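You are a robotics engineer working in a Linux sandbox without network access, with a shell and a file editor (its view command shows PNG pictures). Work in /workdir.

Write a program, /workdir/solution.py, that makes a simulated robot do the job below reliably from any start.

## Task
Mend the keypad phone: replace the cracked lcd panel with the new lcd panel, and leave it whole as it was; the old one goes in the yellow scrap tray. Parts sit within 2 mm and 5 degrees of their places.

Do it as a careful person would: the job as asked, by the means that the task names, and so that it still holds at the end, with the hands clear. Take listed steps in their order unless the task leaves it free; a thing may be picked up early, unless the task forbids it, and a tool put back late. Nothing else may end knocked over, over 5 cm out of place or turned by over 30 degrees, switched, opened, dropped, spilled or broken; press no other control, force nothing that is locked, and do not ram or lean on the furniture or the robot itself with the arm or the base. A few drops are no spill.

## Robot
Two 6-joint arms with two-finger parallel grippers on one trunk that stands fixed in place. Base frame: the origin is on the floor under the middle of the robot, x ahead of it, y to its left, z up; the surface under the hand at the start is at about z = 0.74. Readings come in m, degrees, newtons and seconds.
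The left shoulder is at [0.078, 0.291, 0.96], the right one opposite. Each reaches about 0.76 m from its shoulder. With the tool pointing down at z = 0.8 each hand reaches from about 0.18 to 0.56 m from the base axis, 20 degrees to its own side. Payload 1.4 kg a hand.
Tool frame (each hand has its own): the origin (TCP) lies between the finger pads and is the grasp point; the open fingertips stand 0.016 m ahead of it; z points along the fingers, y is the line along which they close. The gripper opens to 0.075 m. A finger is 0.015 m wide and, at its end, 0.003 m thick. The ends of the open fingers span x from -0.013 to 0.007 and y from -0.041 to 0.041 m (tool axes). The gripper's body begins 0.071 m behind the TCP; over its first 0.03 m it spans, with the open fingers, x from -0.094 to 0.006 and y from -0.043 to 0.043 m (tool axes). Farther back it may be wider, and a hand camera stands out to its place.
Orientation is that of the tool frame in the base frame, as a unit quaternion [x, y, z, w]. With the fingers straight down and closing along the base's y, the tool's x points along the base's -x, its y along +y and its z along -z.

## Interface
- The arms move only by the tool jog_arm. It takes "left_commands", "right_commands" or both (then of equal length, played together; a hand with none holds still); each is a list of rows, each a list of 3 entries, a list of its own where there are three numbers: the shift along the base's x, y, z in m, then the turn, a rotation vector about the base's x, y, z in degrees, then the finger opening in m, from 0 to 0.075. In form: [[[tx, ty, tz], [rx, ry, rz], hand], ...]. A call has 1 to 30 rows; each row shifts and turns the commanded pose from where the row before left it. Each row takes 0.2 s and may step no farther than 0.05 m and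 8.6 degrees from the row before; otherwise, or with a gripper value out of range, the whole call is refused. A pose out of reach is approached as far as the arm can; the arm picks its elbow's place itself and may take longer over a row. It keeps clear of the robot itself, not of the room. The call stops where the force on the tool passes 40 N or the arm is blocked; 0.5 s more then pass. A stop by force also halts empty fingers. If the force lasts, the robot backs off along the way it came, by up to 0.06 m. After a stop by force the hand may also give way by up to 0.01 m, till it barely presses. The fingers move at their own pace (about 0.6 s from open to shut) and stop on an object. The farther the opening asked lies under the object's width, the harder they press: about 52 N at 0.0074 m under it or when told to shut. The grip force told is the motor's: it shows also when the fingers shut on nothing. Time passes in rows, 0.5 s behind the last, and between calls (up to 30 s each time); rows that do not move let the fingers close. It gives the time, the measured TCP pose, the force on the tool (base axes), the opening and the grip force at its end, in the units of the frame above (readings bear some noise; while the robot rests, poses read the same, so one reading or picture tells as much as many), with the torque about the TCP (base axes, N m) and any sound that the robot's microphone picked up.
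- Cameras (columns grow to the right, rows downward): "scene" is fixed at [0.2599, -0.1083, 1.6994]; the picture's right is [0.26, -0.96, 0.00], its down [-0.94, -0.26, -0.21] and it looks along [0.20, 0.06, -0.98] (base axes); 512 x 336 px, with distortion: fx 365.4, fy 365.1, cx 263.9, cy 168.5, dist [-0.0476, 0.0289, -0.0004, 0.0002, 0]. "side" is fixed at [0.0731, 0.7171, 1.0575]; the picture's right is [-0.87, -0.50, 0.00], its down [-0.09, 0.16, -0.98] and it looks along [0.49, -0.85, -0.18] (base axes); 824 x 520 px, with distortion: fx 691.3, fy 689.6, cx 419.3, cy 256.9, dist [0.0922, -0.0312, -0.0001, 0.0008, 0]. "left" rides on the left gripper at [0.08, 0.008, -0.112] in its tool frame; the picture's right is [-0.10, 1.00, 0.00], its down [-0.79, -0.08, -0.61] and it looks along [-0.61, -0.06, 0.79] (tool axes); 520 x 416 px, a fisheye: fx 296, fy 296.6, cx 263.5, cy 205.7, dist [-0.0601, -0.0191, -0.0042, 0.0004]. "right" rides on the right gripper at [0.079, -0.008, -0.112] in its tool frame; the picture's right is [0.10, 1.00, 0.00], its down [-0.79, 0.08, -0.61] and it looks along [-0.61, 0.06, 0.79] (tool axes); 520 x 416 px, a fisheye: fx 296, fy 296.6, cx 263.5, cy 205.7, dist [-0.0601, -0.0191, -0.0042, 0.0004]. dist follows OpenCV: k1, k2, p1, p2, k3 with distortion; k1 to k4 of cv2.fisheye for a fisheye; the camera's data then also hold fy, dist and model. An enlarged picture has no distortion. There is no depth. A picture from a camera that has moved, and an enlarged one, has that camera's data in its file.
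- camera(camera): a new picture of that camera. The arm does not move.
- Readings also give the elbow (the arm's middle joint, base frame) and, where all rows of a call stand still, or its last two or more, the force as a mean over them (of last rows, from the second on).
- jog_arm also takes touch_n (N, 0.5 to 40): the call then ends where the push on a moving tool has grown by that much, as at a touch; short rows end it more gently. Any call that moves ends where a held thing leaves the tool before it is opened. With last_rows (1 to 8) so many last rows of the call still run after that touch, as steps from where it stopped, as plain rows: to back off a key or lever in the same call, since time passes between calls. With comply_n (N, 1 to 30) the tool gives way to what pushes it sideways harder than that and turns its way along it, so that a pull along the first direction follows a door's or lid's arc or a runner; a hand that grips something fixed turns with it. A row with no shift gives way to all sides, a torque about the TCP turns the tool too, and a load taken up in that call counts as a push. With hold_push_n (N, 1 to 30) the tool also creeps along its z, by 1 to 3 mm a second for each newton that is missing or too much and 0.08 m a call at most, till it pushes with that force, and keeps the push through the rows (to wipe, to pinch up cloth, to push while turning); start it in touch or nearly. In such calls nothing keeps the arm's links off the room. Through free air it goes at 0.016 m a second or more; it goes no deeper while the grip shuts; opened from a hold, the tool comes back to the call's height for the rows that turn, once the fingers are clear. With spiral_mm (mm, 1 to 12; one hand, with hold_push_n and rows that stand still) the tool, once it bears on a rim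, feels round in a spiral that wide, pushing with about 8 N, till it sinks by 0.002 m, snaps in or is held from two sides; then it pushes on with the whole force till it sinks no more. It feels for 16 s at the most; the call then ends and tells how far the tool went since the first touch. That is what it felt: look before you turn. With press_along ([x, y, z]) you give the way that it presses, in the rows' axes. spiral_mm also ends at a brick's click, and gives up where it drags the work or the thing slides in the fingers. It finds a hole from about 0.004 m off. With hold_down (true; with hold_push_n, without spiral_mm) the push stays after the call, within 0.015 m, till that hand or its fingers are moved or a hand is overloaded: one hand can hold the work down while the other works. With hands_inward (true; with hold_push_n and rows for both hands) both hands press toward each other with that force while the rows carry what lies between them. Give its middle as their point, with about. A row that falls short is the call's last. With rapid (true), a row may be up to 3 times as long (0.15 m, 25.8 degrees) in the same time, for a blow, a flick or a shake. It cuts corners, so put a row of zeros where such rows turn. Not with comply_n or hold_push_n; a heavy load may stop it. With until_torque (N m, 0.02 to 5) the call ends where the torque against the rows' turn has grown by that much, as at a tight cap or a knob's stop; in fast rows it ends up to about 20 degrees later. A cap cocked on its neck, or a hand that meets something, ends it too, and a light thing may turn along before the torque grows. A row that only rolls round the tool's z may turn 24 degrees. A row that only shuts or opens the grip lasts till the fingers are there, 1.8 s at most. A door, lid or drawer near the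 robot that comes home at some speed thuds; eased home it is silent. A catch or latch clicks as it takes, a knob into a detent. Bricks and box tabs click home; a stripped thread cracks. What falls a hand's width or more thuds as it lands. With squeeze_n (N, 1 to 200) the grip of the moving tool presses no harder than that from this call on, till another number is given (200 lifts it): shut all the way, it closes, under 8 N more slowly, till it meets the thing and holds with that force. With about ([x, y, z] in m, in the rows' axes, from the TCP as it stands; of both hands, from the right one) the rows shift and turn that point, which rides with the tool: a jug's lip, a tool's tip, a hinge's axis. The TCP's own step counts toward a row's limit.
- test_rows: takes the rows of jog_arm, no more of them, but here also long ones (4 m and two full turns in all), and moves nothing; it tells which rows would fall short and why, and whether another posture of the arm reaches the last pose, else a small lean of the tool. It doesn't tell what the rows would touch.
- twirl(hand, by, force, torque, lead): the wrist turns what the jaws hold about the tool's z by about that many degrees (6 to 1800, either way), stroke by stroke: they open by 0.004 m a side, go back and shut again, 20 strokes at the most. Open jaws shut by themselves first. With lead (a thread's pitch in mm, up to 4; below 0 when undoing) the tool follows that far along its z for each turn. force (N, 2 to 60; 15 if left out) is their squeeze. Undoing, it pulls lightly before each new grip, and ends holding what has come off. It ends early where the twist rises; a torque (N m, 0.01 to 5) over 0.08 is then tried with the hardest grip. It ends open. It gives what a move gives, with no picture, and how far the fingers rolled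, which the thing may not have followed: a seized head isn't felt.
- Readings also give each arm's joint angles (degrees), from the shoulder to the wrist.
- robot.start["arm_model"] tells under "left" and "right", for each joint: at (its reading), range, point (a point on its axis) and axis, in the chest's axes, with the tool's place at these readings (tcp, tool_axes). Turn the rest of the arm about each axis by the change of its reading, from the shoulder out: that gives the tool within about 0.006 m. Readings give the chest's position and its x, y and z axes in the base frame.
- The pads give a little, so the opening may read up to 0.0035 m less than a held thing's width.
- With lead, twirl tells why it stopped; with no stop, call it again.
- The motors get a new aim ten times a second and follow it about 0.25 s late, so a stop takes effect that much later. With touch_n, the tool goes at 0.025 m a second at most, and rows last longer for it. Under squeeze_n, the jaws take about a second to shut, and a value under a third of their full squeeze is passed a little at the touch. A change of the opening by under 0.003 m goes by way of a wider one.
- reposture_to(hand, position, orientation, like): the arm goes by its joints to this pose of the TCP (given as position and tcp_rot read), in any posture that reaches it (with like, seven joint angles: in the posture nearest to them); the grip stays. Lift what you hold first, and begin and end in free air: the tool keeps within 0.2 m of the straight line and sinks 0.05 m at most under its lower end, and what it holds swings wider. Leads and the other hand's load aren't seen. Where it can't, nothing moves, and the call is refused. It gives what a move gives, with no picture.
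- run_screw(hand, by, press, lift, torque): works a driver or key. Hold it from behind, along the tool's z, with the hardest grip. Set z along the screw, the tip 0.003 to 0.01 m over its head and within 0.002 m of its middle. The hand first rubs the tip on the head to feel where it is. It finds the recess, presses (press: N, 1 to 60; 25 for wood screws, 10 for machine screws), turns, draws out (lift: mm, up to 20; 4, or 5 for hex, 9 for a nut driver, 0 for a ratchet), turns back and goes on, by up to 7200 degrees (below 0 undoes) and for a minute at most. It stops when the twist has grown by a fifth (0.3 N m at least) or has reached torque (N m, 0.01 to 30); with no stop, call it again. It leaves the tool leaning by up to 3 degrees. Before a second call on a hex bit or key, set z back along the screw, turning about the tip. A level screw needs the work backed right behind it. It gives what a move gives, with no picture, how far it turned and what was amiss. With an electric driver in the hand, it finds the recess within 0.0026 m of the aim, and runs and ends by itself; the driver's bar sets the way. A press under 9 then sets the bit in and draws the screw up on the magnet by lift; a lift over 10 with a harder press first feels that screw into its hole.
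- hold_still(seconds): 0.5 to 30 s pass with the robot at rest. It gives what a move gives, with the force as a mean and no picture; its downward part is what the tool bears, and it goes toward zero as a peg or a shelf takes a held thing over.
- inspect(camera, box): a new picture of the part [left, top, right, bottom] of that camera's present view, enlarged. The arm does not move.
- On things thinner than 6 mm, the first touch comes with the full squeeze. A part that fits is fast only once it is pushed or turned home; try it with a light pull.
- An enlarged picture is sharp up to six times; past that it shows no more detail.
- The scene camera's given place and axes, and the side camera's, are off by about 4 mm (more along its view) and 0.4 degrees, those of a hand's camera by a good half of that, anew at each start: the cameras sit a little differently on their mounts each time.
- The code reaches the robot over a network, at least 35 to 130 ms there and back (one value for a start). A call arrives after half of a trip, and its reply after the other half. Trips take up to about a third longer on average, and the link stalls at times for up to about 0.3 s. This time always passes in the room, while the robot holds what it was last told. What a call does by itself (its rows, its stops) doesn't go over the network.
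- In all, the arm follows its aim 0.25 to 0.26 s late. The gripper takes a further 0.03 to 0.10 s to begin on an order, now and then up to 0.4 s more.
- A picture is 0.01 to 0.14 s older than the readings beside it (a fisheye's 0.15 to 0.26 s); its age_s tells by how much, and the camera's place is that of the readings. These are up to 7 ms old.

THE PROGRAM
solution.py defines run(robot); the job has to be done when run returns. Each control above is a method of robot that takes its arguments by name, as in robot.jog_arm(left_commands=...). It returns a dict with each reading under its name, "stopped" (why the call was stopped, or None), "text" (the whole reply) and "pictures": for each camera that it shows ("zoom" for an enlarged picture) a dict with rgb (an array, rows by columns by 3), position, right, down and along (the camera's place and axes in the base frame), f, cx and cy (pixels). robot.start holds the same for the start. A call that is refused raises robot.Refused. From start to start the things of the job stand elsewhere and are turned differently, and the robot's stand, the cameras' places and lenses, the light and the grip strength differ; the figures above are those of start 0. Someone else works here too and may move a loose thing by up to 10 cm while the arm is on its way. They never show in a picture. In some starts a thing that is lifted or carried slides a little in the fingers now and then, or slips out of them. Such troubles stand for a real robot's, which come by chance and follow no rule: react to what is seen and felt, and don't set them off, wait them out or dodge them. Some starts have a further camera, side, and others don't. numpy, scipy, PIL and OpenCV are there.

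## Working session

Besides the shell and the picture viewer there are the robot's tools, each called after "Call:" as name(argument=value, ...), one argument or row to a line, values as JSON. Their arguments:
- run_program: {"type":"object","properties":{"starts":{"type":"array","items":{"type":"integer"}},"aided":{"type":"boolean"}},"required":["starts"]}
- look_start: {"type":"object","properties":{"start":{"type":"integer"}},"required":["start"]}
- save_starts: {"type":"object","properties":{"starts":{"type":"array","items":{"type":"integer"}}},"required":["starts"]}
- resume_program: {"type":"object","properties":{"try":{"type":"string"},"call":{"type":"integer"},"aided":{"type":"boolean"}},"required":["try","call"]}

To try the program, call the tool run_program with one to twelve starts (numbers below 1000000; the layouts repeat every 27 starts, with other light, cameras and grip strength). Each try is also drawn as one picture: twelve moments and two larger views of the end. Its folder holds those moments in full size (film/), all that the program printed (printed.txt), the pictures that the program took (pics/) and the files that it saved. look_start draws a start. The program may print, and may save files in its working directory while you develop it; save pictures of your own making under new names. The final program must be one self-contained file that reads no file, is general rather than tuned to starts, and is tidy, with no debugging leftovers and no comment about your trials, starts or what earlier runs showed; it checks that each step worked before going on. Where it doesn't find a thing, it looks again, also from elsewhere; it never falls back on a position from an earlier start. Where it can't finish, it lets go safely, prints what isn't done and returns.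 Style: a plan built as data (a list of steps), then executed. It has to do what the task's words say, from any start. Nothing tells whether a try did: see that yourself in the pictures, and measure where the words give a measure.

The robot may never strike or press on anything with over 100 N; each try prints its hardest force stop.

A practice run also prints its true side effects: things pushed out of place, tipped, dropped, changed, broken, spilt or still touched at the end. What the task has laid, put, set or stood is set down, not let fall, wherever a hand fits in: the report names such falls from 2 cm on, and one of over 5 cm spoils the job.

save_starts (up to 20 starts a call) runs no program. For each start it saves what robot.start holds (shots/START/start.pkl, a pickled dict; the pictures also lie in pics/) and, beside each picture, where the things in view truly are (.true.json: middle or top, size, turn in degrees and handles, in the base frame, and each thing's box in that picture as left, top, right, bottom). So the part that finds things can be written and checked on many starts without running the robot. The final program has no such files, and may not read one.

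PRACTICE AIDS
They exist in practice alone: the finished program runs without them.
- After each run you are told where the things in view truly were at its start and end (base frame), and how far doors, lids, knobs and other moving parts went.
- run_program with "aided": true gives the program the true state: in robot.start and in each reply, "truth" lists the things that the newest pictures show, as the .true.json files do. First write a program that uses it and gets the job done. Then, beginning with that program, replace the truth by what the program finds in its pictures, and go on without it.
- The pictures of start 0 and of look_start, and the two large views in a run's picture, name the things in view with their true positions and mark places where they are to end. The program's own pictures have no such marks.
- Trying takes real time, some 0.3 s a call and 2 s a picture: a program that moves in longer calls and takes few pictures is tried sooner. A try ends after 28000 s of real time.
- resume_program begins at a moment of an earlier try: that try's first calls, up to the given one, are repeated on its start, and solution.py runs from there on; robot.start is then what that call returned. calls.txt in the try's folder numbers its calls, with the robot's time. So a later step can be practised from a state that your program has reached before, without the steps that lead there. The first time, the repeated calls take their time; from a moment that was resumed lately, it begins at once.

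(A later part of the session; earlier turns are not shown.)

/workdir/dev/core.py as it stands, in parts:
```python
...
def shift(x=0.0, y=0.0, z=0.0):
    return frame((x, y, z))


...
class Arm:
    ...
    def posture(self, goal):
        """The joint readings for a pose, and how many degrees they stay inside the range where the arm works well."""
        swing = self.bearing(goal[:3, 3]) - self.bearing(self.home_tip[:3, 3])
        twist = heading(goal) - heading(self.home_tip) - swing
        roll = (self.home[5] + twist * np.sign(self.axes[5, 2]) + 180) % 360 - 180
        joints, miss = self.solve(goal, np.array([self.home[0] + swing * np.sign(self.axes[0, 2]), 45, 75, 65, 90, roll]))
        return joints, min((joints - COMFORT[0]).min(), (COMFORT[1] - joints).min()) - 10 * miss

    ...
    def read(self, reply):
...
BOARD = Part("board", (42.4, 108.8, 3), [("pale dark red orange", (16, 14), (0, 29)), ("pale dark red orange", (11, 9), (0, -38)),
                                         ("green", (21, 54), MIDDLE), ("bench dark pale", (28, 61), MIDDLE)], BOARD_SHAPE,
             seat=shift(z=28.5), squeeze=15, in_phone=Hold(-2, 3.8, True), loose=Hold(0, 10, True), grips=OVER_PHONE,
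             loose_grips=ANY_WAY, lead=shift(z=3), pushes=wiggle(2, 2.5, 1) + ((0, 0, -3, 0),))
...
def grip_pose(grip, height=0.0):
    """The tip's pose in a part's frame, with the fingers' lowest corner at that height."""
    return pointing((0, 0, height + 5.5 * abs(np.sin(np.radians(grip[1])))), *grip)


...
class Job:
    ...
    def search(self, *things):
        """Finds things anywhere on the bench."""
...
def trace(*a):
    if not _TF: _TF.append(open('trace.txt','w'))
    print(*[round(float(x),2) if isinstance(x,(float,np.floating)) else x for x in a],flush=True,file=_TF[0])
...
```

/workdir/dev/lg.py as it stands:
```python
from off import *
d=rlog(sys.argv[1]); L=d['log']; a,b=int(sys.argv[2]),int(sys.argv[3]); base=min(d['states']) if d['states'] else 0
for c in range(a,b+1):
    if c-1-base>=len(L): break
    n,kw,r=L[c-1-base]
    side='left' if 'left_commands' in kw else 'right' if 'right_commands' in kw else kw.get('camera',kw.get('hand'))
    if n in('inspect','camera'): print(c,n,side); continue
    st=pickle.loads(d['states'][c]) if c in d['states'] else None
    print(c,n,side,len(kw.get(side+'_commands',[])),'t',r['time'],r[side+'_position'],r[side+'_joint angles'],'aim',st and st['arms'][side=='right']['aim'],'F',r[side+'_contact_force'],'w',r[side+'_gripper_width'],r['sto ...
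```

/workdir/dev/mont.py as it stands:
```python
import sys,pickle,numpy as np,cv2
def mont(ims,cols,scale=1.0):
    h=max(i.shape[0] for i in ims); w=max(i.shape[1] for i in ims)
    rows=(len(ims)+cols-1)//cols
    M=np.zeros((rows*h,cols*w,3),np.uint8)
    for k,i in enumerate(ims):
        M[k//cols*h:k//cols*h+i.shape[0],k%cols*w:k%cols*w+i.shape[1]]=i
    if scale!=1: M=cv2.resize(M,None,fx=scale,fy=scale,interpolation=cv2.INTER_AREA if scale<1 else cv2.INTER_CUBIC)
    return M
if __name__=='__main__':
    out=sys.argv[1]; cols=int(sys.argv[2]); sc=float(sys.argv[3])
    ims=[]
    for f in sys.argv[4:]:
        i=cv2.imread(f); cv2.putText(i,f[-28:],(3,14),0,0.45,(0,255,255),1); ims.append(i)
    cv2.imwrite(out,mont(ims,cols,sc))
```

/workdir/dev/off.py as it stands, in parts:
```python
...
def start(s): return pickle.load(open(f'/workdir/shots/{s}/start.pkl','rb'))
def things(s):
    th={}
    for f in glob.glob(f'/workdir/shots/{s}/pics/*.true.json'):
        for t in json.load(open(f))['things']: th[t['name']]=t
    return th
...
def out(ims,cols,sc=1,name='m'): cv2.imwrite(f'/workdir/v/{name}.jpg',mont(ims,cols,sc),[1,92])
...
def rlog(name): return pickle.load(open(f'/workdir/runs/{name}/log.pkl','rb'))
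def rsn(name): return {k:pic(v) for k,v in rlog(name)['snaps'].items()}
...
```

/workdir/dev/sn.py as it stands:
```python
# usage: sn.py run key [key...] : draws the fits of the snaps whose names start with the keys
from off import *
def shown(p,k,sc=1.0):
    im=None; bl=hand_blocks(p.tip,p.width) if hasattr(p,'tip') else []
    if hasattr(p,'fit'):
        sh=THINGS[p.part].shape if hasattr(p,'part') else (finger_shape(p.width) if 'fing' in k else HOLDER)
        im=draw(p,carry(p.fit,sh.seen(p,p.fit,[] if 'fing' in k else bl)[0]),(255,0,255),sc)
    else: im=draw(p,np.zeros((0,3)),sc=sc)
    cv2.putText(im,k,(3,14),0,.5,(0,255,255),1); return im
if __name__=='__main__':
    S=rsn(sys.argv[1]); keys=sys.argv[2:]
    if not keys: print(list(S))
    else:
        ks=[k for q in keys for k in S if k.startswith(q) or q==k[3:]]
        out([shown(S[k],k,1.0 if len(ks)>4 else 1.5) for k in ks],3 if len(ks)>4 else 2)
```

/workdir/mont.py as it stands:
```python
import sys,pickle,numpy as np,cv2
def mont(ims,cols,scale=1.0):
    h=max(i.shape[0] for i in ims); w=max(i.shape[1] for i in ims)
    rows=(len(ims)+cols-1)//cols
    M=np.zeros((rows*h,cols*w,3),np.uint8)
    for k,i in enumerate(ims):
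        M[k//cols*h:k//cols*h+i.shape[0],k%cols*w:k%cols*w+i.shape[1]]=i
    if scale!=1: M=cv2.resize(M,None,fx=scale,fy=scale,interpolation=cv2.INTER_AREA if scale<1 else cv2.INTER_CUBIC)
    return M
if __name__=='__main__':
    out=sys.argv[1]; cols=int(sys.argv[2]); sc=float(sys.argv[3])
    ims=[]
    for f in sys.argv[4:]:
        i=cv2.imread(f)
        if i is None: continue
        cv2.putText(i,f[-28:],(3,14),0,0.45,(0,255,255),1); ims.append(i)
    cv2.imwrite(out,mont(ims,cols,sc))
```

View /workdir/v/m.jpg

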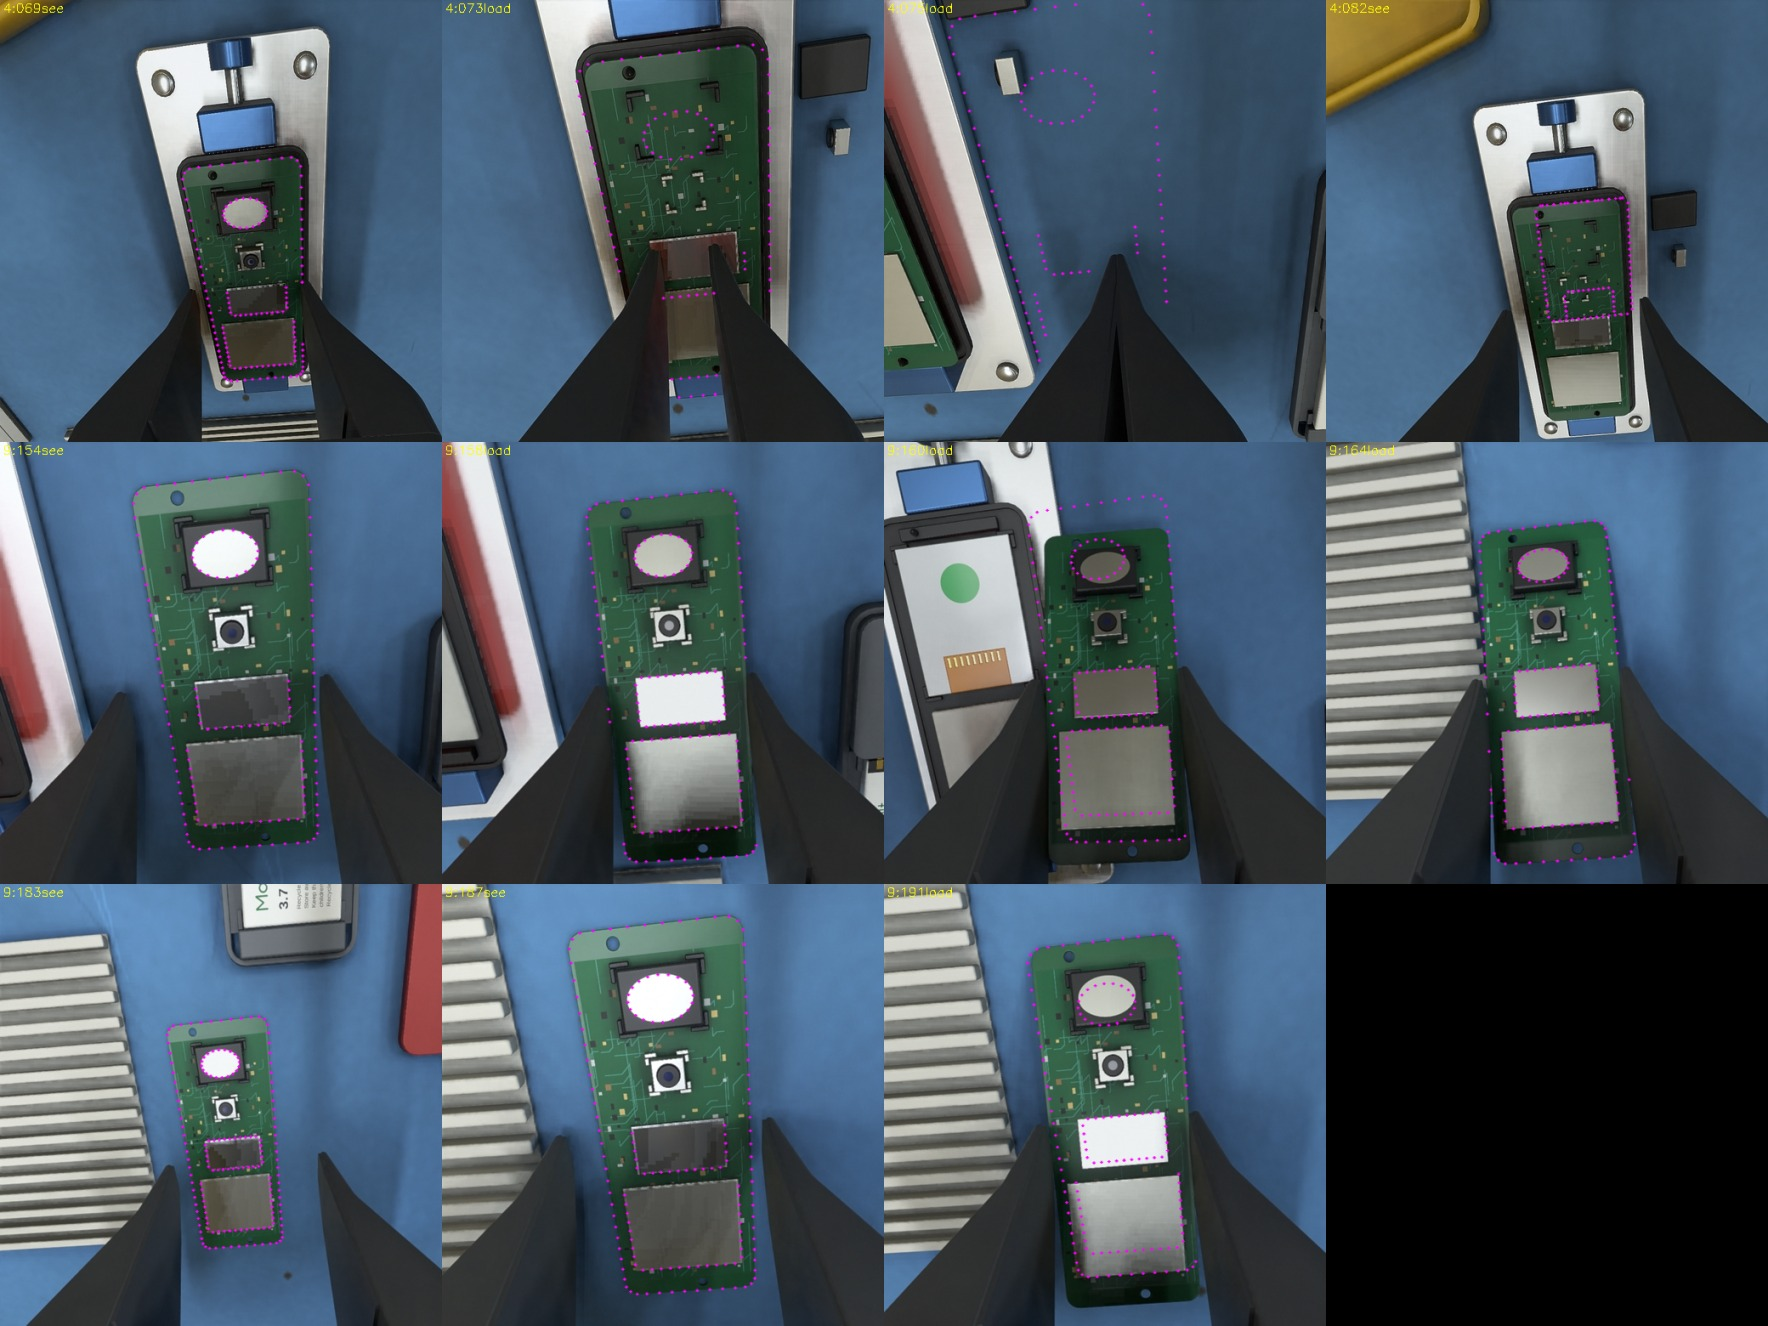

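```bash
cd /workdir/dev; python3 - <<'X'
from sn import *
S=rsn('036_start21'); print(list(S))
ks=[k for k in S if k[3:] in('see','load') and (56<int(k[:3])<82 or 219<int(k[:3])<300)]
print(ks)
ks=[k for k in ks if k[3:]=='load']+[k for k in ks if k[3:]=='see' and int(k[:3])>245][:3]
out([shown(S[k],k) for k in ks][:8],4,0.8)
X
cd ..; python3 - <<'X'
import glob,re
for f in sorted(glob.glob('runs/0[23][0-9]_*/trace.txt')):
    L=open(f,errors='ignore').read().split('\n'); o=[]
    for i,l in enumerate(L):
        if l.startswith('PICK board'):
            g=re.search(r'\((\d+), (-?\d+)\)',l); inphone='sync' in L[i+1]
            for m in L[i+1:i+22]:
                if m.startswith('  grip'): o.append(f"{'P' if inphone else 'b'}{g[2]}:{m.split()[1]} {m[m.index('['):][:19] if '[' in m else ''}"); break
    if o and f>'runs/028': print(f.split('/')[1],' | '.join(o))
X
```

```text
['002fingers_left', '004fingers_right', '010phone', '013phone', '015phone', '015see', '021phone', '021see', '024phone', '024see', '027load', '030load', '037see', '039phone', '039see', '044phone', '044see', '047phone', '047see', '050load', '058phone', '058see', '062phone', '062see', '067phone', '067see', '071load', '074load', '081see', '083phone', '084see', '092phone', '093see', '097load', '099see', '101load', '113see', '117see', '121load', '123load', '131see', '143see', '154see', '165see', '175see', '179load', '181load', '182phone', '187phone', '195phone', '203phone', '211phone', '214load', '215phone', '218phone', '219see', '221see', '226see', '229see', '233load', '236load', '237phone', '243phone', '246load', '247phone', '250phone', '250see', '252see', '265wide', '265see', '276see', '287see', '298see', '304see', '316see', '327see', '338see', '349see', '358wide', '358see', '371wide', '371see', '382see',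 '393see', '404see']
['058see', '062see', '067see', '071load', '074load', '081see', '221see', '226see', '229see', '233load', '236load', '246load', '250see', '252see', '265see', '276see', '287see', '298see']
028_start1 P5:41.2 [ 0.05 -1.86 -0.38 
028_start3 P0:41.3 [-0.27  0.65 -0.76 
028_start5 P0:41.1 [ 0.08  1.21 -0.35  | b0:41.2 [ 0.32 -1.64 -0.36 
028_start6 P0:41.3 [ 0.05  0.07 -0.99 
030_start0 P0:41.3 [-0.31 -1.06 -1.05  | b0:41.2 [ 0.48  1.82 -0.21 
030_start1 P5:41.0 [ 0.30 -1.67  0.39 
030_start2 P0:47.6 [ 0.14 -0.00  1.78  | P0:41.2 [ 0.06  1.05 -0.24  | b0:41.5 [ 0.58  1.40 -0.69 
030_start3 P0:41.4 [-0.08 -0.75  0.04  | b0:41.2 [ 2.37  0.63 -0.22 
030_start4 P0:41.1 [-0.04 -0.48 -0.00  | b0:41.0 [ 0.60  0.74  0.79 
030_start6 b0:25.4 [  2.00   0.73   1. | b0:41.3 [ 1.01 -0.23  0.57  | b0:41.3 [ 2.42 -1.51  2.64 
030_start7 P10:41.2 [-0.92 -0.96 -0.49  | b0:41.3 [ 0.88  0.01  1.47 
030_start8 P5:41.3 [-0.29  1.07 -0.46  | b10:41.3 [-0.92  1.62 -1.00 
032_start0 P0:41.5 [ 0.11  1.69  1.39  | b0:41.0 [ 0.18  0.49  0.63 
032_start1 P10:41.6 [ 0.18  0.17  1.60 
032_start11 P14:41.2 [ 0.38  0.26  0.95  | b14:41.2 [-1.23  4.35 -0.26 
032_start12 P0:41.4 [-0.22 -0.30  0.57  | b0:41.2 [-1.31 -1.39 -0.29 
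032_start15 P0:41.4 [ 0.23  0.80  1.71  | b0:41.1 [-2.04  0.30  0.77 
032_start21 P0:41.0 [ 0.28  0.71  0.12  | b0:41.0 [-0.68  1.70 -0.48 
032_start3 P0:41.3 [ 0.22  3.52  0.37 
032_start5 P0:41.5 [ 0.35  2.24  0.92  | b0:41.4 [-0.28 -1.35  0.09 
032_start6 P0:41.2 [ 0.33  3.00  0.89  | b0:41.3 [ 0.81  1.55  0.16 
032_start7 P10:41.3 [ 0.31  2.71  1.09  | b10:41.4 [-0.87  3.50  0.28 
032_start8 P10:41.3 [ 0.08  0.43  0.16  | b10:40.9 [ 0.11  2.31 -0.46 
032_start9 P10:41.5 [ 0.66  1.79  1.47 
035_start2 P0:41.0 [-0.19 -1.71  0.49 
036_start1 P10:43.4 [-0.87  0.82  2.13  | b10:41.2 [-0.59  0.05  1.22 
036_start10 P0:41.5 [ 0.65 -0.26  2.14  | b5:41.3 [-2.82  0.87  0.42 
036_start13 P0:43.9 [-0.90 -0.08  1.30  | P0:43.7 [-0.55  0.40  1.45  | b0:41.1 [-2.53  0.94  0.08 
036_start18 P5:41.4 [ 0.43  1.64  0.71  | b5:41.4 [ 2.38 -1.87 -0.79 
036_start21 P0:41.5 [-0.22 -0.23 -0.38  | b5:41.2 [-1.32  0.26 -0.16 
036_start22 P0:41.2 [ 0.11 -1.40  0.82  | b0:41.1 [ 0.04  1.37 -0.12 
036_start4 P0:43.5 [-1.85 -0.44  1.77 
036_start9 P10:41.2 [ 0.46  1.76  1.38  | b10:41.0 [-3.09  1.13  0.05  | b10:41.3 [-1.84  2.11 -0.03 
```

View /workdir/v/m.jpg

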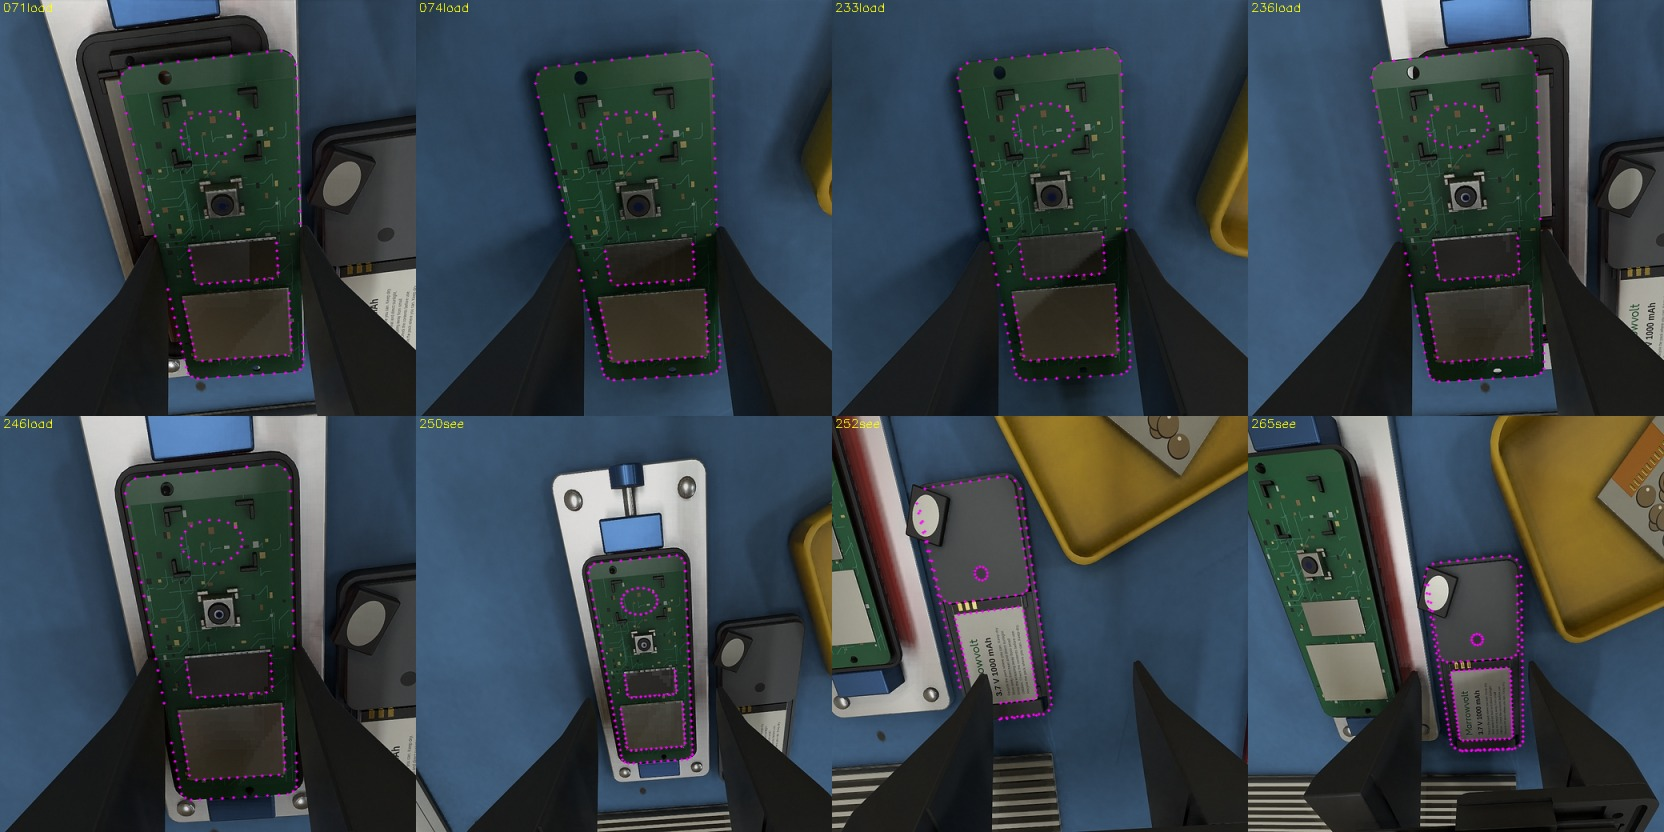

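```bash
cd /workdir/dev; python3 sn.py 036_start21 050load 058see 062see 067see 071load 252see; sed -n '47,58p;156,170p' ../runs/036_start21/trace.txt | cut -c1-200; grep -a "^6[0-9] \|^7[0-1] " ../runs/036_start21/trace2.txt | cut -c1-200; python3 lg.py 036_start21 66 71
```

```text
PICK board left (270, 0) n 56
  sync left 0.93 150 [-1.45  0.63 -0.72  0.08  0.08  0.18]
  see board 0.83 122 moved [-0.26  0.70 -0.26  0.44  0.08 -0.07] at [533.34  88.04 768.32] tilt 0.45 seat [-0.26  0.70 -0.26  0.44  0.08 -0.07]
  lined [-0.60  0.93  1.06  0.40  0.41 -0.07] n 61
  sync left 0.97 138 [ 0.91  0.74  0.69 -0.08 -0.14  0.05]
  see board 0.8 106 moved [-0.06 -0.07  0.34 -0.27 -0.09 -0.07] at [533.28  87.97 768.66] tilt 0.18 seat [-0.32  0.63  0.08  0.18 -0.01 -0.14]
  lined [ 0.05 -0.67 -0.60  0.71  0.82 -0.19] n 66
  sync left 0.98 136 [ 0.28  0.27  0.22  0.04 -0.06 -0.01]
  see board 0.81 115 moved [ 0.05  0.03 -0.07  0.10  0.02  0.06] at [533.33  88.00 768.59] tilt 0.27 seat [-0.27  0.66  0.01  0.27  0.01 -0.07]
   land 5 5 sank 4.5 ahead [ 0.04  3.13 -0.38  0.14 -0.03 -0.00] lag 1.09 push 1.78 F [-4.60  1.20  5.30]
  grip 41.5 n 69 [-0.22 -0.23 -0.38 -0.70 -0.52  0.23]
  load board 0.74 99 w 41.5 moved [ 0.02  0.27 -0.53  0.02  0.69  0.06] held [-0.04 -0.03 -1.46  0.69 -0.17 -0.28]
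PICK rear housing left (270, 14) n 250
  see rear housing 0.81 135 moved [ 29.15 -24.53  -5.18   2.73  -0.67   1.72] at [469.47 130.22 734.82] tilt 2.81 seat 
  lined [ 0.51 -2.90  0.50  0.30  1.42  0.23] n 263
  poor 0.62 [468.53 129.94 734.91]
  wide 0.91 171 [468.80 128.28 738.10]
  see rear housing 0.91 171 moved [-0.67 -1.93  3.28 -2.25  0.75 -0.14] at [468.80 128.28 738.10] tilt 0.5 seat 
  lined [ 0.08 -2.27  0.19 -0.08  1.03  0.33] n 275
  see rear housing 0.82 154 moved [-0.38 -0.92 -0.00 -0.06 -0.03 -0.07] at [468.41 127.36 738.09] tilt 0.44 seat 
  lined [ 0.47 -2.06  0.11 -0.17  0.98  0.31] n 286
  see rear housing 0.81 152 moved [-0.17 -0.06 -0.08  0.03 -0.07 -0.03] at [468.24 127.30 738.01] tilt 0.46 seat 
  lined [-0.36 -1.98  0.30 -0.15  0.64  0.27] n 297
  see rear housing 0.82 154 moved [-0.11  0.07  0.17 -0.10  0.11 -0.04] at [468.13 127.36 738.18] tilt 0.38 seat 
   land 12.2 12.2 sank 4.92 ahead [ 0.15  3.85  0.27 -0.13  0.62  0.01] lag 1.59 push 1.5 F [-6.10  2.90  9.80]
  grip 33.5 n 300 [-2.01  2.53 -6.87  0.87  0.57 -0.46]
TROUBLE snap the rear housing on the fingers missed the rear housing n 300
60    pulse [ 0.33 -1.79 11.26  0.79  0.08  0.08] [ 0.22  1.21  0.00 -1.30  0.73  0.05] [ 0.15  0.59  0.31 -1.59  0.74  0.08]
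61    pulse [-0.03  1.97  4.37 -0.11  0.54  0.01] [ 0.00  0.49  0.00  0.00 -0.20 -0.17] [-0.01  0.81 -0.83  0.46 -0.29 -0.09]
63    pulse [0.20 1.91 1.39 0.35 0.60 0.05] [ 0.13  0.00  0.28  0.00  0.08 -0.13] [ 0.13  0.08 -0.18  0.13  0.09  0.00]
64    pulse [-0.61  1.55  1.42  0.35  0.70 -0.07] [ 0.00  0.00  0.29  0.00  0.00 -0.14] [ 0.00 -0.21  0.47 -0.23  0.01 -0.09]
65    pulse [-0.43  1.00  1.22  0.37  0.71 -0.17] [0.00 0.00 0.23 0.00 0.00 0.10] [-0.01  0.01  0.01  0.00  0.01  0.19]
66    pulse [-0.26  1.10  1.04  0.39  0.73  0.04] [ 0.00  0.00  0.20  0.00  0.00 -0.17] [ 0.02  0.02  0.31 -0.00 -0.02 -0.20]
70    go [ 0.08 -1.10 -0.84 -0.31 -0.02  0.01] [-0.00 -1.00 -1.00  1.00 -0.00  0.00] [ 0.03 -0.16  0.62 -0.20 -0.05 -0.04] [0.49 1.09 1.40 1.57 0.86 0.96]
66 jog_arm left 2 t 98.0 [0.5361, 0.0928, 0.7845] [20.2, 70.5, 0.0, 37.9, 75.7, 93.8, 110.6] aim [ 20.20  70.32  38.44  75.50  93.77 110.58] F [-0.9, 0.4, -0.3] w 0.0461  []
67 inspect left
68 jog_arm left 9 t 100.8 [0.5343, 0.094, 0.7801] [20.2, 70.8, 0.0, 38.3, 75.6, 93.8, 110.6] aim [ 20.22  73.78  38.53  75.50  93.75 110.55] F [-4.6, 1.2, 5.3] w 0.0461  []
69 jog_arm left 1 t 101.9 [0.535, 0.0934, 0.7802] [20.2, 71.1, 0.0, 37.8, 75.7, 93.8, 110.6] aim [ 20.22  73.78  38.53  75.50  93.75 110.55] F [-5.3, 3.0, 5.3] w 0.0415  []
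70 jog_arm left 9 t 104.2 [0.5276, 0.0969, 0.7872] [20.1, 71.5, 0.0, 35.4, 79.9, 93.8, 110.6] aim [ 20.20  70.24  35.19  79.40  93.73 110.57] F [1.4, -0.2, -0.7] w 0.0415  []
71 inspect left
```

View /workdir/v/m.jpg

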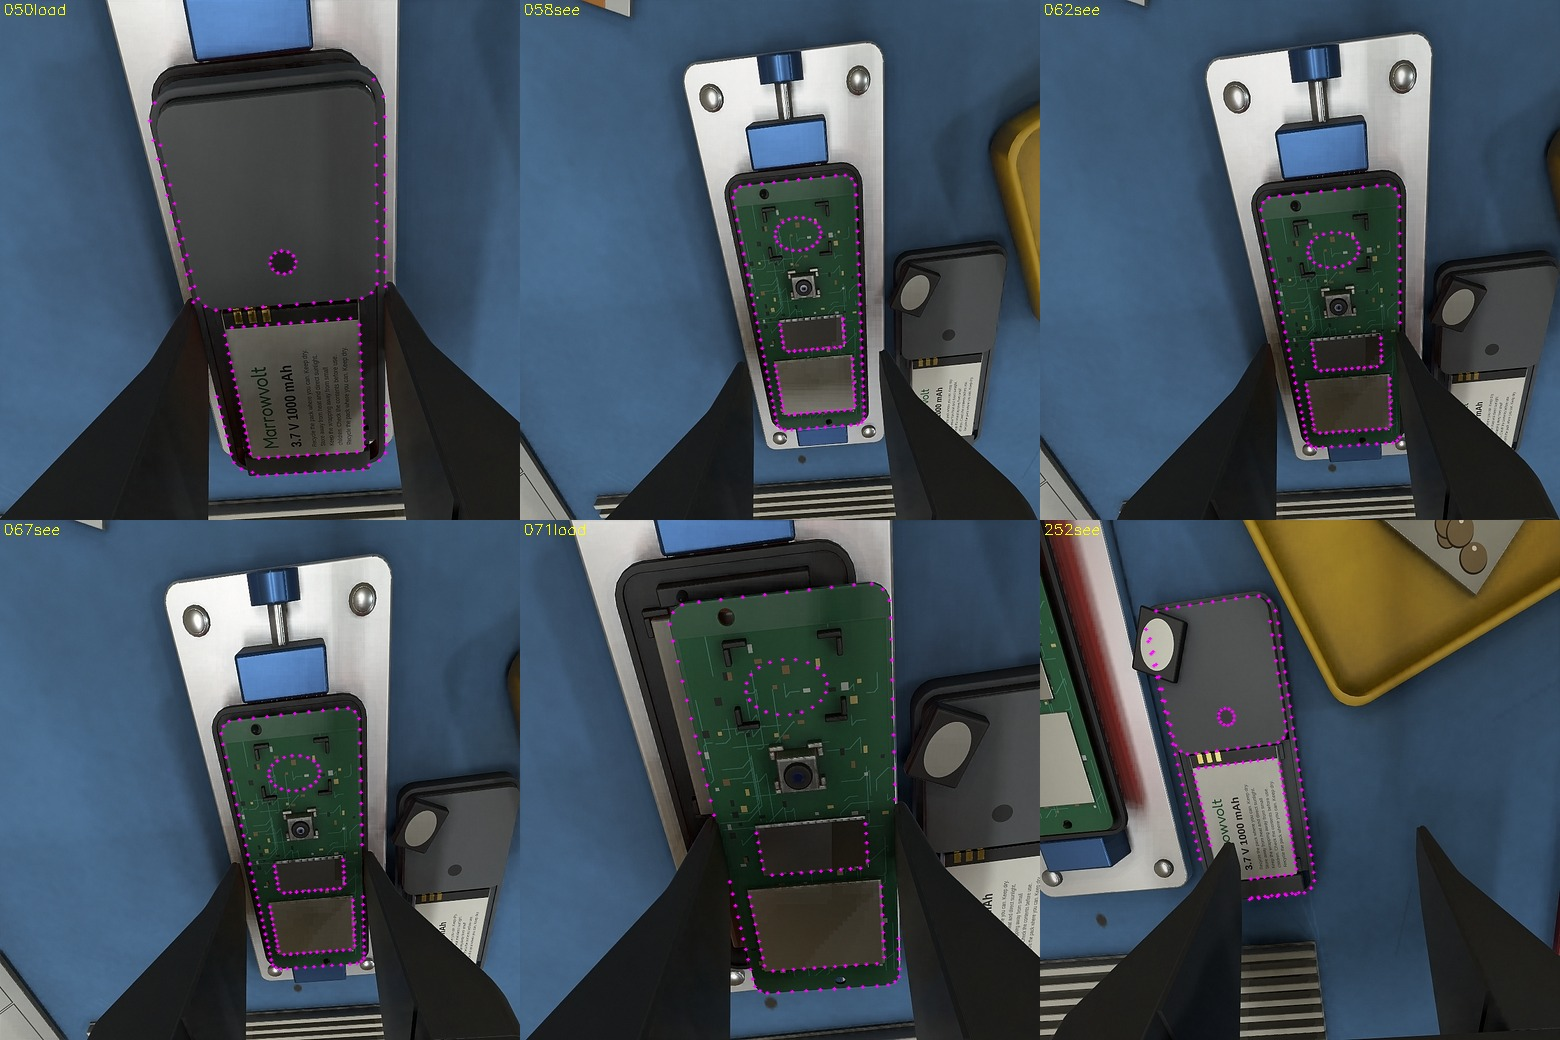

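```bash
cd /workdir/dev; python3 lg.py 036_start21 47 55; grep -a "^49 \|^5[0-5] " ../runs/036_start21/trace2.txt | cut -c1-200; python3 - <<'X'
from off import *
d=rlog('036_start21'); name,kw,r=d['log'][50]
rows=kw['left_commands']; p=np.cumsum([x[0] for x in rows],axis=0)*1000
print(np.round(p[:20],1).tolist()); print(r['text'][:600])
# how far the first lift gets, over all runs
import re
for run in sorted(glob.glob('/workdir/runs/03[26]_*')):
    d=rlog(run.split('/')[-1]); o=[]
    for l in open(run+'/trace.txt',errors='ignore'):
        m=re.match(r'  grip [\d.]+ n (\d+)',l)
        if m:
            n=int(m[1]); a,b=d['log'][n-1],d['log'][n]
            side='left' if 'left_commands' in a[1] else 'right'
            if b[0]=='jog_arm' and len(b[1].get(side+'_commands',[]))>4: o.append(side[0]+'%.0f'%((b[2][side+'_position'][2]-a[2][side+'_position'][2])*1000))
    print(run.split('/')[-1],*o)
X
```

```text
47 inspect left
48 jog_arm left 1 t 74.5 [0.5343, 0.0945, 0.7808] [20.0, 68.0, 0.0, 43.7, 71.7, 93.6, 111.0] aim [ 19.95  68.47  43.24  71.97  93.41 111.06] F [0.0, -0.1, 0.9] w 0.0475  []
49 jog_arm left 9 t 76.9 [0.5325, 0.0952, 0.7902] [20.0, 68.2, 0.0, 41.3, 74.8, 93.6, 110.9] aim [ 20.01  67.26  41.15  75.19  93.49 111.07] F [1.6, -0.1, 0.3] w 0.0475  [('heard', 'pop')]
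50 inspect left
51 jog_arm left 24 t 80.9 [0.4385, 0.1617, 0.7969] [15.2, 36.8, 0.0, 98.6, 45.4, 92.7, 106.0] aim [ 15.17  36.79  98.62  45.41  92.70 106.00] F [-2.8, 1.3, 0.8] w 0.0234 stopped in row 16 (left hand): the held thing left the tool; the commanded pose is now the measured one []
52 reposture_to left 0 t 81.6 [0.4395, 0.1613, 0.7976] [15.2, 36.7, 0.0, 98.5, 45.3, 92.7, 106.0] aim [ 15.17  36.13  98.64  45.40  92.60 106.07] F [2.4, -0.1, -0.7] w 0.0071  []
53 reposture_to right 0 t 82.4 [0.1998, -0.4571, 0.956] [-48.7, -2.6, 0.0, 112.8, 70.8, 88.5, -4.1] aim [-48.64  -3.18 112.71  70.73  88.41  -4.17] F [-0.2, 0.4, -0.1] w 0.0748  []
54 jog_arm left 1 t 83.2 [0.4396, 0.1613, 0.7977] [15.2, 36.7, 0.0, 98.5, 45.3, 92.7, 106.0] aim [ 15.17  36.13  98.64  45.40  92.60 106.07] F [1.4, -0.3, 0.1] w 0.0003  []
55 jog_arm left 1 t 84.3 [0.4396, 0.1613, 0.7977] [15.2, 36.7, 0.0, 98.5, 45.3, 92.7, 106.0] aim [ 15.17  36.13  98.64  45.40  92.60 106.07] F [1.4, -0.8, -0.1] w 0.04  []
49    go [ 0.01 -1.14 -0.18  0.52 -0.00  0.09] [-0.00 -1.00 -1.00  1.00 -0.00  0.00] [-0.01  0.23  0.06 -0.12 -0.10  0.07] [0.47 1.18 1.21 1.26 0.82 0.93]
[[2.0, -0.7, 8.7], [1.6, -0.5, 19.0], [-0.6, 8.5, 7.9], [-5.4, 14.1, 7.4], [-11.2, 19.9, 7.2], [-18.0, 25.9, 7.2], [-25.8, 32.1, 7.2], [-34.6, 38.4, 7.2], [-44.5, 44.9, 7.2], [-55.2, 51.5, 7.1], [-66.9, 58.1, 6.8], [-79.5, 64.8, 6.5], [-86.1, 68.1, 4.0], [-93.0, 71.4, 1.5], [-100.1, 74.8, 1.4], [-107.3, 78.1, 1.3], [-114.8, 81.4, 1.3], [-122.5, 84.7, 1.2], [-130.4, 88.0, 1.0], [-138.4, 91.2, 0.8]]
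time: 80.9
left_position: [0.4385, 0.1617, 0.7969]
left_tcp_rot: [0.712, -0.702, -0.017, -0.017]
left_contact_force: [-2.8, 1.3, 0.8]
left_moment: [0.0, 0.01, 0.0]
left_gripper_width: 0.0234
left_grip_force: 0.1
left_joint angles: [15.2, 36.8, 0.0, 98.6, 45.4, 92.7, 106.0]
left_elbow: [0.2324, 0.251, 1.1726]
right_position: [0.1999, -0.4571, 0.956]
right_tcp_rot: [0.38, 0.925, 0.016, -0.002]
right_contact_force: [-0.1, 0.2, 0.2]
right_moment: [-0.01, -0.01, -0.01]
right_gripper_width: 0.0748
right_grip_force: 0.0
right_joint angles: [-48.6, -2.6, 0.0, 112.8, 70.8, 88.5, -4.1]
right_elbow: [0.0
032_start0 l9 l14 l12 l15 r7 l18 l20 l24 l25
032_start1 l8 l12 l17 l15 r15 r14 l17
032_start11 l11 l12 l14 l13 r9 l16 l24 l22 l25
032_start12 l10 l11 l12 l15 r14 r14 l15 l20 l22 l24
032_start15 l12 l11 l13 l16 l21 l18 l20 l20 l24Traceback (most recent call last):
  File "<stdin>", line 12, in <module>
IndexError: list index out of range
```

```bash
cd /workdir; python3 - <<'X'
import glob,re
for f in sorted(glob.glob('runs/03[0-9]_*/trace.txt')):
    L=open(f,errors='ignore').read().split('\n'); o=[]
    for i,l in enumerate(L):
        if l.startswith('PICK board') and 'sync' not in L[i+1]:
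            g=re.search(r'\((\d+), (-?\d+)\)',l); s=f"lean {g[2]}"; k=0
            for m in L[i+1:i+30]:
                if m.startswith('  see') and not k: z=re.search(r'at \[(.*?)\]',m)[1].split()[2]
                if m.startswith('  lined') and not k: li=m[8:m.index(']')+1]
                if m.startswith('  grip'): s+=' z '+z+' '+li+' '+m[2:11]+m[m.index('['):]
                if m.startswith('  load') and k<2: k+=1; s+=' H'+m[m.index('held')+4:] if k==1 else ' '+' '.join(m[m.index('held')+6:].split()[2:4])
                if m.startswith('PICK'): break
            print(f.split('/')[1][:3],f.split('/')[1][9:],s)
X
python3 - <<'X'
import json,glob
for f in glob.glob('/workdir/runs/036_start9/*.txt'): print(f)
X
grep -a "board\|speaker\|camera mod" runs/036_start9/printed.txt | head -5
```

```text
030 0 lean 0 z 738.30 [-0.89  0.51  0.52 -0.11 -0.90 -0.02] grip 41.2[ 0.48  1.82 -0.21  0.32 -1.34  0.17] H [-0.07  0.58  0.86 -1.13 -0.45 -0.00] 1.07 -1.23
030 2 lean 0 z 738.50 [-1.49 -0.12 -1.73 -0.13 -0.82  0.06] grip 41.5[ 0.58  1.40 -0.69  0.35 -0.99  0.15] H [-0.11  0.39  1.24 -0.74 -0.59  0.01] 1.28 -0.71
030 3 lean 0 z 740.65 [-1.27 -1.04  0.19  0.13 -0.29  0.04] grip 41.2[ 2.37  0.63 -0.22  0.34 -0.48  0.16] H [-0.10 -0.56  1.19 -0.52 -0.55  0.08] 1.07 -0.40
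030 4 lean 0 z 739.78 [ 0.22  0.08  0.56 -0.05  0.11  0.01] grip 41.0[ 0.60  0.74  0.79  0.39 -0.24 -0.20] H [-0.17  0.38  0.64  0.19 -0.37 -0.03] 0.72 0.16
030 6 lean 0 z 777.24 [-1.35  6.78  7.54 -0.28 -0.10 -0.60] grip 25.4[  2.00   0.73   1.46   0.28 -14.02   0.56]
030 6 lean 0 z 771.02 [ 0.54 -0.89 -0.47  0.35 -0.13 -0.17] grip 41.3[ 1.01 -0.23  0.57 -0.07 -0.15  0.23] H [-0.11  0.36 -1.80 -0.12 -1.28 -0.34] -1.69 -0.22
030 6 lean 0 z 742.24 [-1.45 -0.66 -0.39  0.07 -0.24  0.09] grip 41.3[ 2.42 -1.51  2.64 -0.24 -0.37 -0.07] H [-0.10 -1.48 -1.39 -0.24  0.11 -1.24]
030 6 lean 0
030 6 lean 0
030 6 lean 0
030 6 lean 0
030 7 lean 0 z 737.44 [-0.62  0.69 -0.68 -0.32 -0.18  0.12] grip 41.3[ 0.88  0.01  1.47 -0.05 -0.39  0.09] H [ 0.06 -0.02  0.27 -0.19  0.32  0.19] 0.48 -0.32
030 8 lean 10 z 738.94 [ 0.77  0.22  0.28  0.15 -0.93 -0.08] grip 41.3[-0.92  1.62 -1.00  0.45 -0.93  0.10] H [ -0.08   2.58   3.26 -25.84  -0.67   0.17] 5.66 -49.67
032 0 lean 0 z 737.91 [-0.79  0.22  1.09  0.16  0.47 -0.20] grip 41.0[ 0.18  0.49  0.63 -0.31 -0.30  0.27] H [-0.03 -1.42  0.99  0.21  0.03  0.18] 0.78 0.39
032 11 lean 14 z 738.96 [ 0.28  1.30  0.33 -0.01  0.45 -0.16] grip 41.2[-1.23  4.35 -0.26  0.40 -0.36  0.25] H [ -0.09  -1.86   2.58 -14.60  -1.11   0.17] 2.40 -14.44
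032 12 lean 0 z 738.05 [ 1.56  0.66 -0.09  0.29  0.37  0.11] grip 41.2[-1.31 -1.39 -0.29 -0.19 -0.44 -0.26] H [-0.06  1.12  0.96  0.06 -0.50  0.05] 0.96 0.09
032 15 lean 0 z 738.74 [-0.61 -1.26 -1.02  0.75  0.59 -0.24] grip 41.1[-2.04  0.30  0.77 -0.15 -0.21 -0.01] H [-0.13 -0.38  0.73 -0.02 -0.30 -0.17] 0.54 0.10
032 21 lean 0 z 740.68 [-0.05 -0.58  0.39 -0.15  0.27 -0.15] grip 41.0[-0.68  1.70 -0.48  0.17  0.15  0.47] H [-0.08  1.23  0.88  0.33  0.15  0.00] 1.34 -0.10
032 5 lean 0 z 739.35 [-0.06 -0.00  0.26  0.30  0.36  0.15] grip 41.4[-0.28 -1.35  0.09 -0.05 -0.15 -0.12] H [-0.09  0.30  1.30 -0.43  0.04 -0.01] 1.43 -0.33
032 6 lean 0 z 738.33 [-0.45 -0.02  0.66  0.08  1.18 -0.20] grip 41.3[ 0.81  1.55  0.16 -0.90 -0.44  0.36] H [-0.04 -0.16  0.96  0.88  0.05 -0.19] 0.93 0.90
032 7 lean 10 z 739.94 [-0.97  0.34  0.54  0.04  1.01 -0.02] grip 41.4[-0.87  3.50  0.28 -0.57  0.13  0.43] H [ -0.12  -2.40   2.47 -10.02  -0.60   0.19] 2.16 -9.71
032 8 lean 10 z 738.78 [-1.19  1.96  1.98 -0.46 -0.03 -0.04] grip 40.9[ 0.11  2.31 -0.46  0.51 -0.43 -0.11] H [ -0.00  -0.85   2.56 -10.91  -0.06   0.06] 2.44 -10.74
036 1 lean 10 z 738.93 [ 1.74  0.18 -0.20 -0.05  0.38  0.26] grip 41.2[-0.59  0.05  1.22  0.37 -0.38 -0.18] H [  0.00   1.77   1.35 -10.60  -0.56   0.79] 0.86 -10.04
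036 10 lean 5 z 738.80 [ 0.48  0.62 -0.85  0.15  0.47  0.00] grip 41.3[-2.82  0.87  0.42  0.02  0.04 -0.14] H [-0.00  0.56  1.56 -5.19 -0.10  0.62] 1.42 -5.08
036 13 lean 0 z 740.37 [ 0.24  1.23  0.86 -0.50  0.82  0.02] grip 41.1[-2.53  0.94  0.08 -0.60  0.40 -0.08] H [-0.06  0.33  1.12  0.66 -0.41 -0.06] 0.85 0.91
036 18 lean 5 z 738.24 [-1.83  0.66  0.72 -0.14 -0.51 -0.04] grip 41.4[ 2.38 -1.87 -0.79  0.24 -0.60 -0.14] H [ 0.01 -1.88  1.38 -5.21 -0.09  0.23] 1.78 -5.49
036 21 lean 5 z 740.11 [ 0.33 -0.10  0.13  0.05  0.05  0.06] grip 41.2[-1.32  0.26 -0.16  0.19 -0.07 -0.29] H [-0.02  0.79  1.92 -5.13 -0.25  0.02] 1.86 -5.05
036 22 lean 0 z 739.65 [-0.19 -0.64  0.51  0.08  1.23 -0.17] grip 41.1[ 0.04  1.37 -0.12 -1.03  0.39  0.17] H [-0.02 -1.48  0.73  0.55 -0.46  0.22] 0.60 0.64
036 9 lean 10 z 737.69 [-0.37  0.43 -0.73  0.48  0.71 -0.24] grip 41.0[-3.09  1.13  0.05  0.14 -0.43  0.01] H [ -0.13   1.49   3.25 -26.30  -0.74  -0.10] 9.31 -25.37
036 9 lean 10 z 736.82 [-0.93 -0.48 -0.68  0.65 -0.22 -0.22] grip 41.3[-1.84  2.11 -0.03  0.86 -0.18  0.28] H [  0.18  -2.05  12.69 -14.32  -0.54  -0.71] 7.35 -8.92
/workdir/runs/036_start9/calls.txt
/workdir/runs/036_start9/trace.txt
/workdir/runs/036_start9/printed.txt
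/workdir/runs/036_start9/trace2.txt
put the board back: the board does not sit right in the fingers
put the board back: the board does not sit right in the fingers
put the board back: the board does not sit right in the fingers
put the board back: the board does not sit right in the fingers
put the board back: the board does not sit right in the fingers
```

```bash
cd /workdir/dev; python3 - <<'X'
from off import *
class R: n=0
for s in range(27):
    r=R(); r.start=start(s); j=Job(r); th=things(s); y0=th['front housing']['centre'][1]*1000; a=j.arms[0]
    if y0>60 and s>6: continue
    F=shift(530,y0,740)
    print(s,round(y0),a.shoulder,[[round(a.posture(shift(z=dz)@F@BOARD.seat@shift(y=oy)@grip_pose((270,l)))[0][2]) for l,oy in ((0,0),(0,15),(5,0),(5,15),(10,0))] for dz in (0,20)])
X
```

```text
0 92 [ 60.06 299.99 919.10] [[56, 59, 60, 62, 64], [54, 57, 58, 61, 62]]
1 42 [ 59.96 299.79 919.10] [[42, 47, 50, 53, 55], [39, 45, 47, 51, 54]]
2 142 [ 60.06 299.99 919.10] [[64, 65, 66, 68, 69], [62, 64, 65, 66, 67]]
3 92 [ 59.86 300.09 919.30] [[56, 58, 60, 62, 64], [54, 57, 58, 61, 62]]
4 92 [ 60.06 299.99 919.10] [[56, 59, 60, 62, 64], [54, 57, 58, 61, 62]]
5 142 [ 60.06 299.89 919.20] [[64, 65, 66, 68, 69], [62, 64, 65, 66, 67]]
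6 142 [ 60.06 300.09 919.10] [[64, 65, 66, 68, 69], [62, 64, 65, 66, 67]]
7 42 [ 60.26 300.09 919.10] [[42, 47, 50, 53, 55], [39, 45, 48, 51, 54]]
8 42 [ 60.06 299.99 918.90] [[42, 47, 49, 53, 55], [39, 45, 47, 51, 54]]
9 42 [ 59.96 300.09 919.10] [[42, 47, 49, 53, 55], [39, 44, 47, 51, 53]]
10 42 [ 59.96 299.89 919.10] [[42, 47, 49, 53, 55], [39, 45, 47, 51, 53]]
11 42 [ 60.06 299.99 919.10] [[42, 47, 50, 53, 55], [39, 45, 47, 51, 54]]
14 42 [ 60.06 299.99 919.10] [[42, 47, 50, 53, 55], [39, 45, 47, 51, 54]]
16 42 [ 60.06 299.79 919.20] [[42, 47, 50, 53, 55], [39, 45, 47, 51, 54]]
17 42 [ 60.16 300.09 919.00] [[42, 47, 50, 53, 55], [39, 45, 47, 51, 54]]
18 42 [ 60.06 299.89 919.10] [[42, 47, 50, 53, 55], [39, 45, 47, 51, 54]]
19 42 [ 60.16 299.99 919.10] [[42, 47, 50, 53, 55], [39, 45, 47, 51, 54]]
20 42 [ 59.96 300.09 919.10] [[42, 47, 49, 53, 55], [39, 45, 47, 51, 54]]
24 42 [ 60.06 299.99 919.20] [[42, 47, 50, 53, 55], [39, 45, 47, 51, 54]]
25 42 [ 60.16 300.09 918.80] [[42, 47, 50, 53, 55], [39, 45, 47, 51, 54]]
26 42 [ 59.96 300.09 919.30] [[42, 47, 49, 53, 55], [39, 45, 47, 51, 53]]
```

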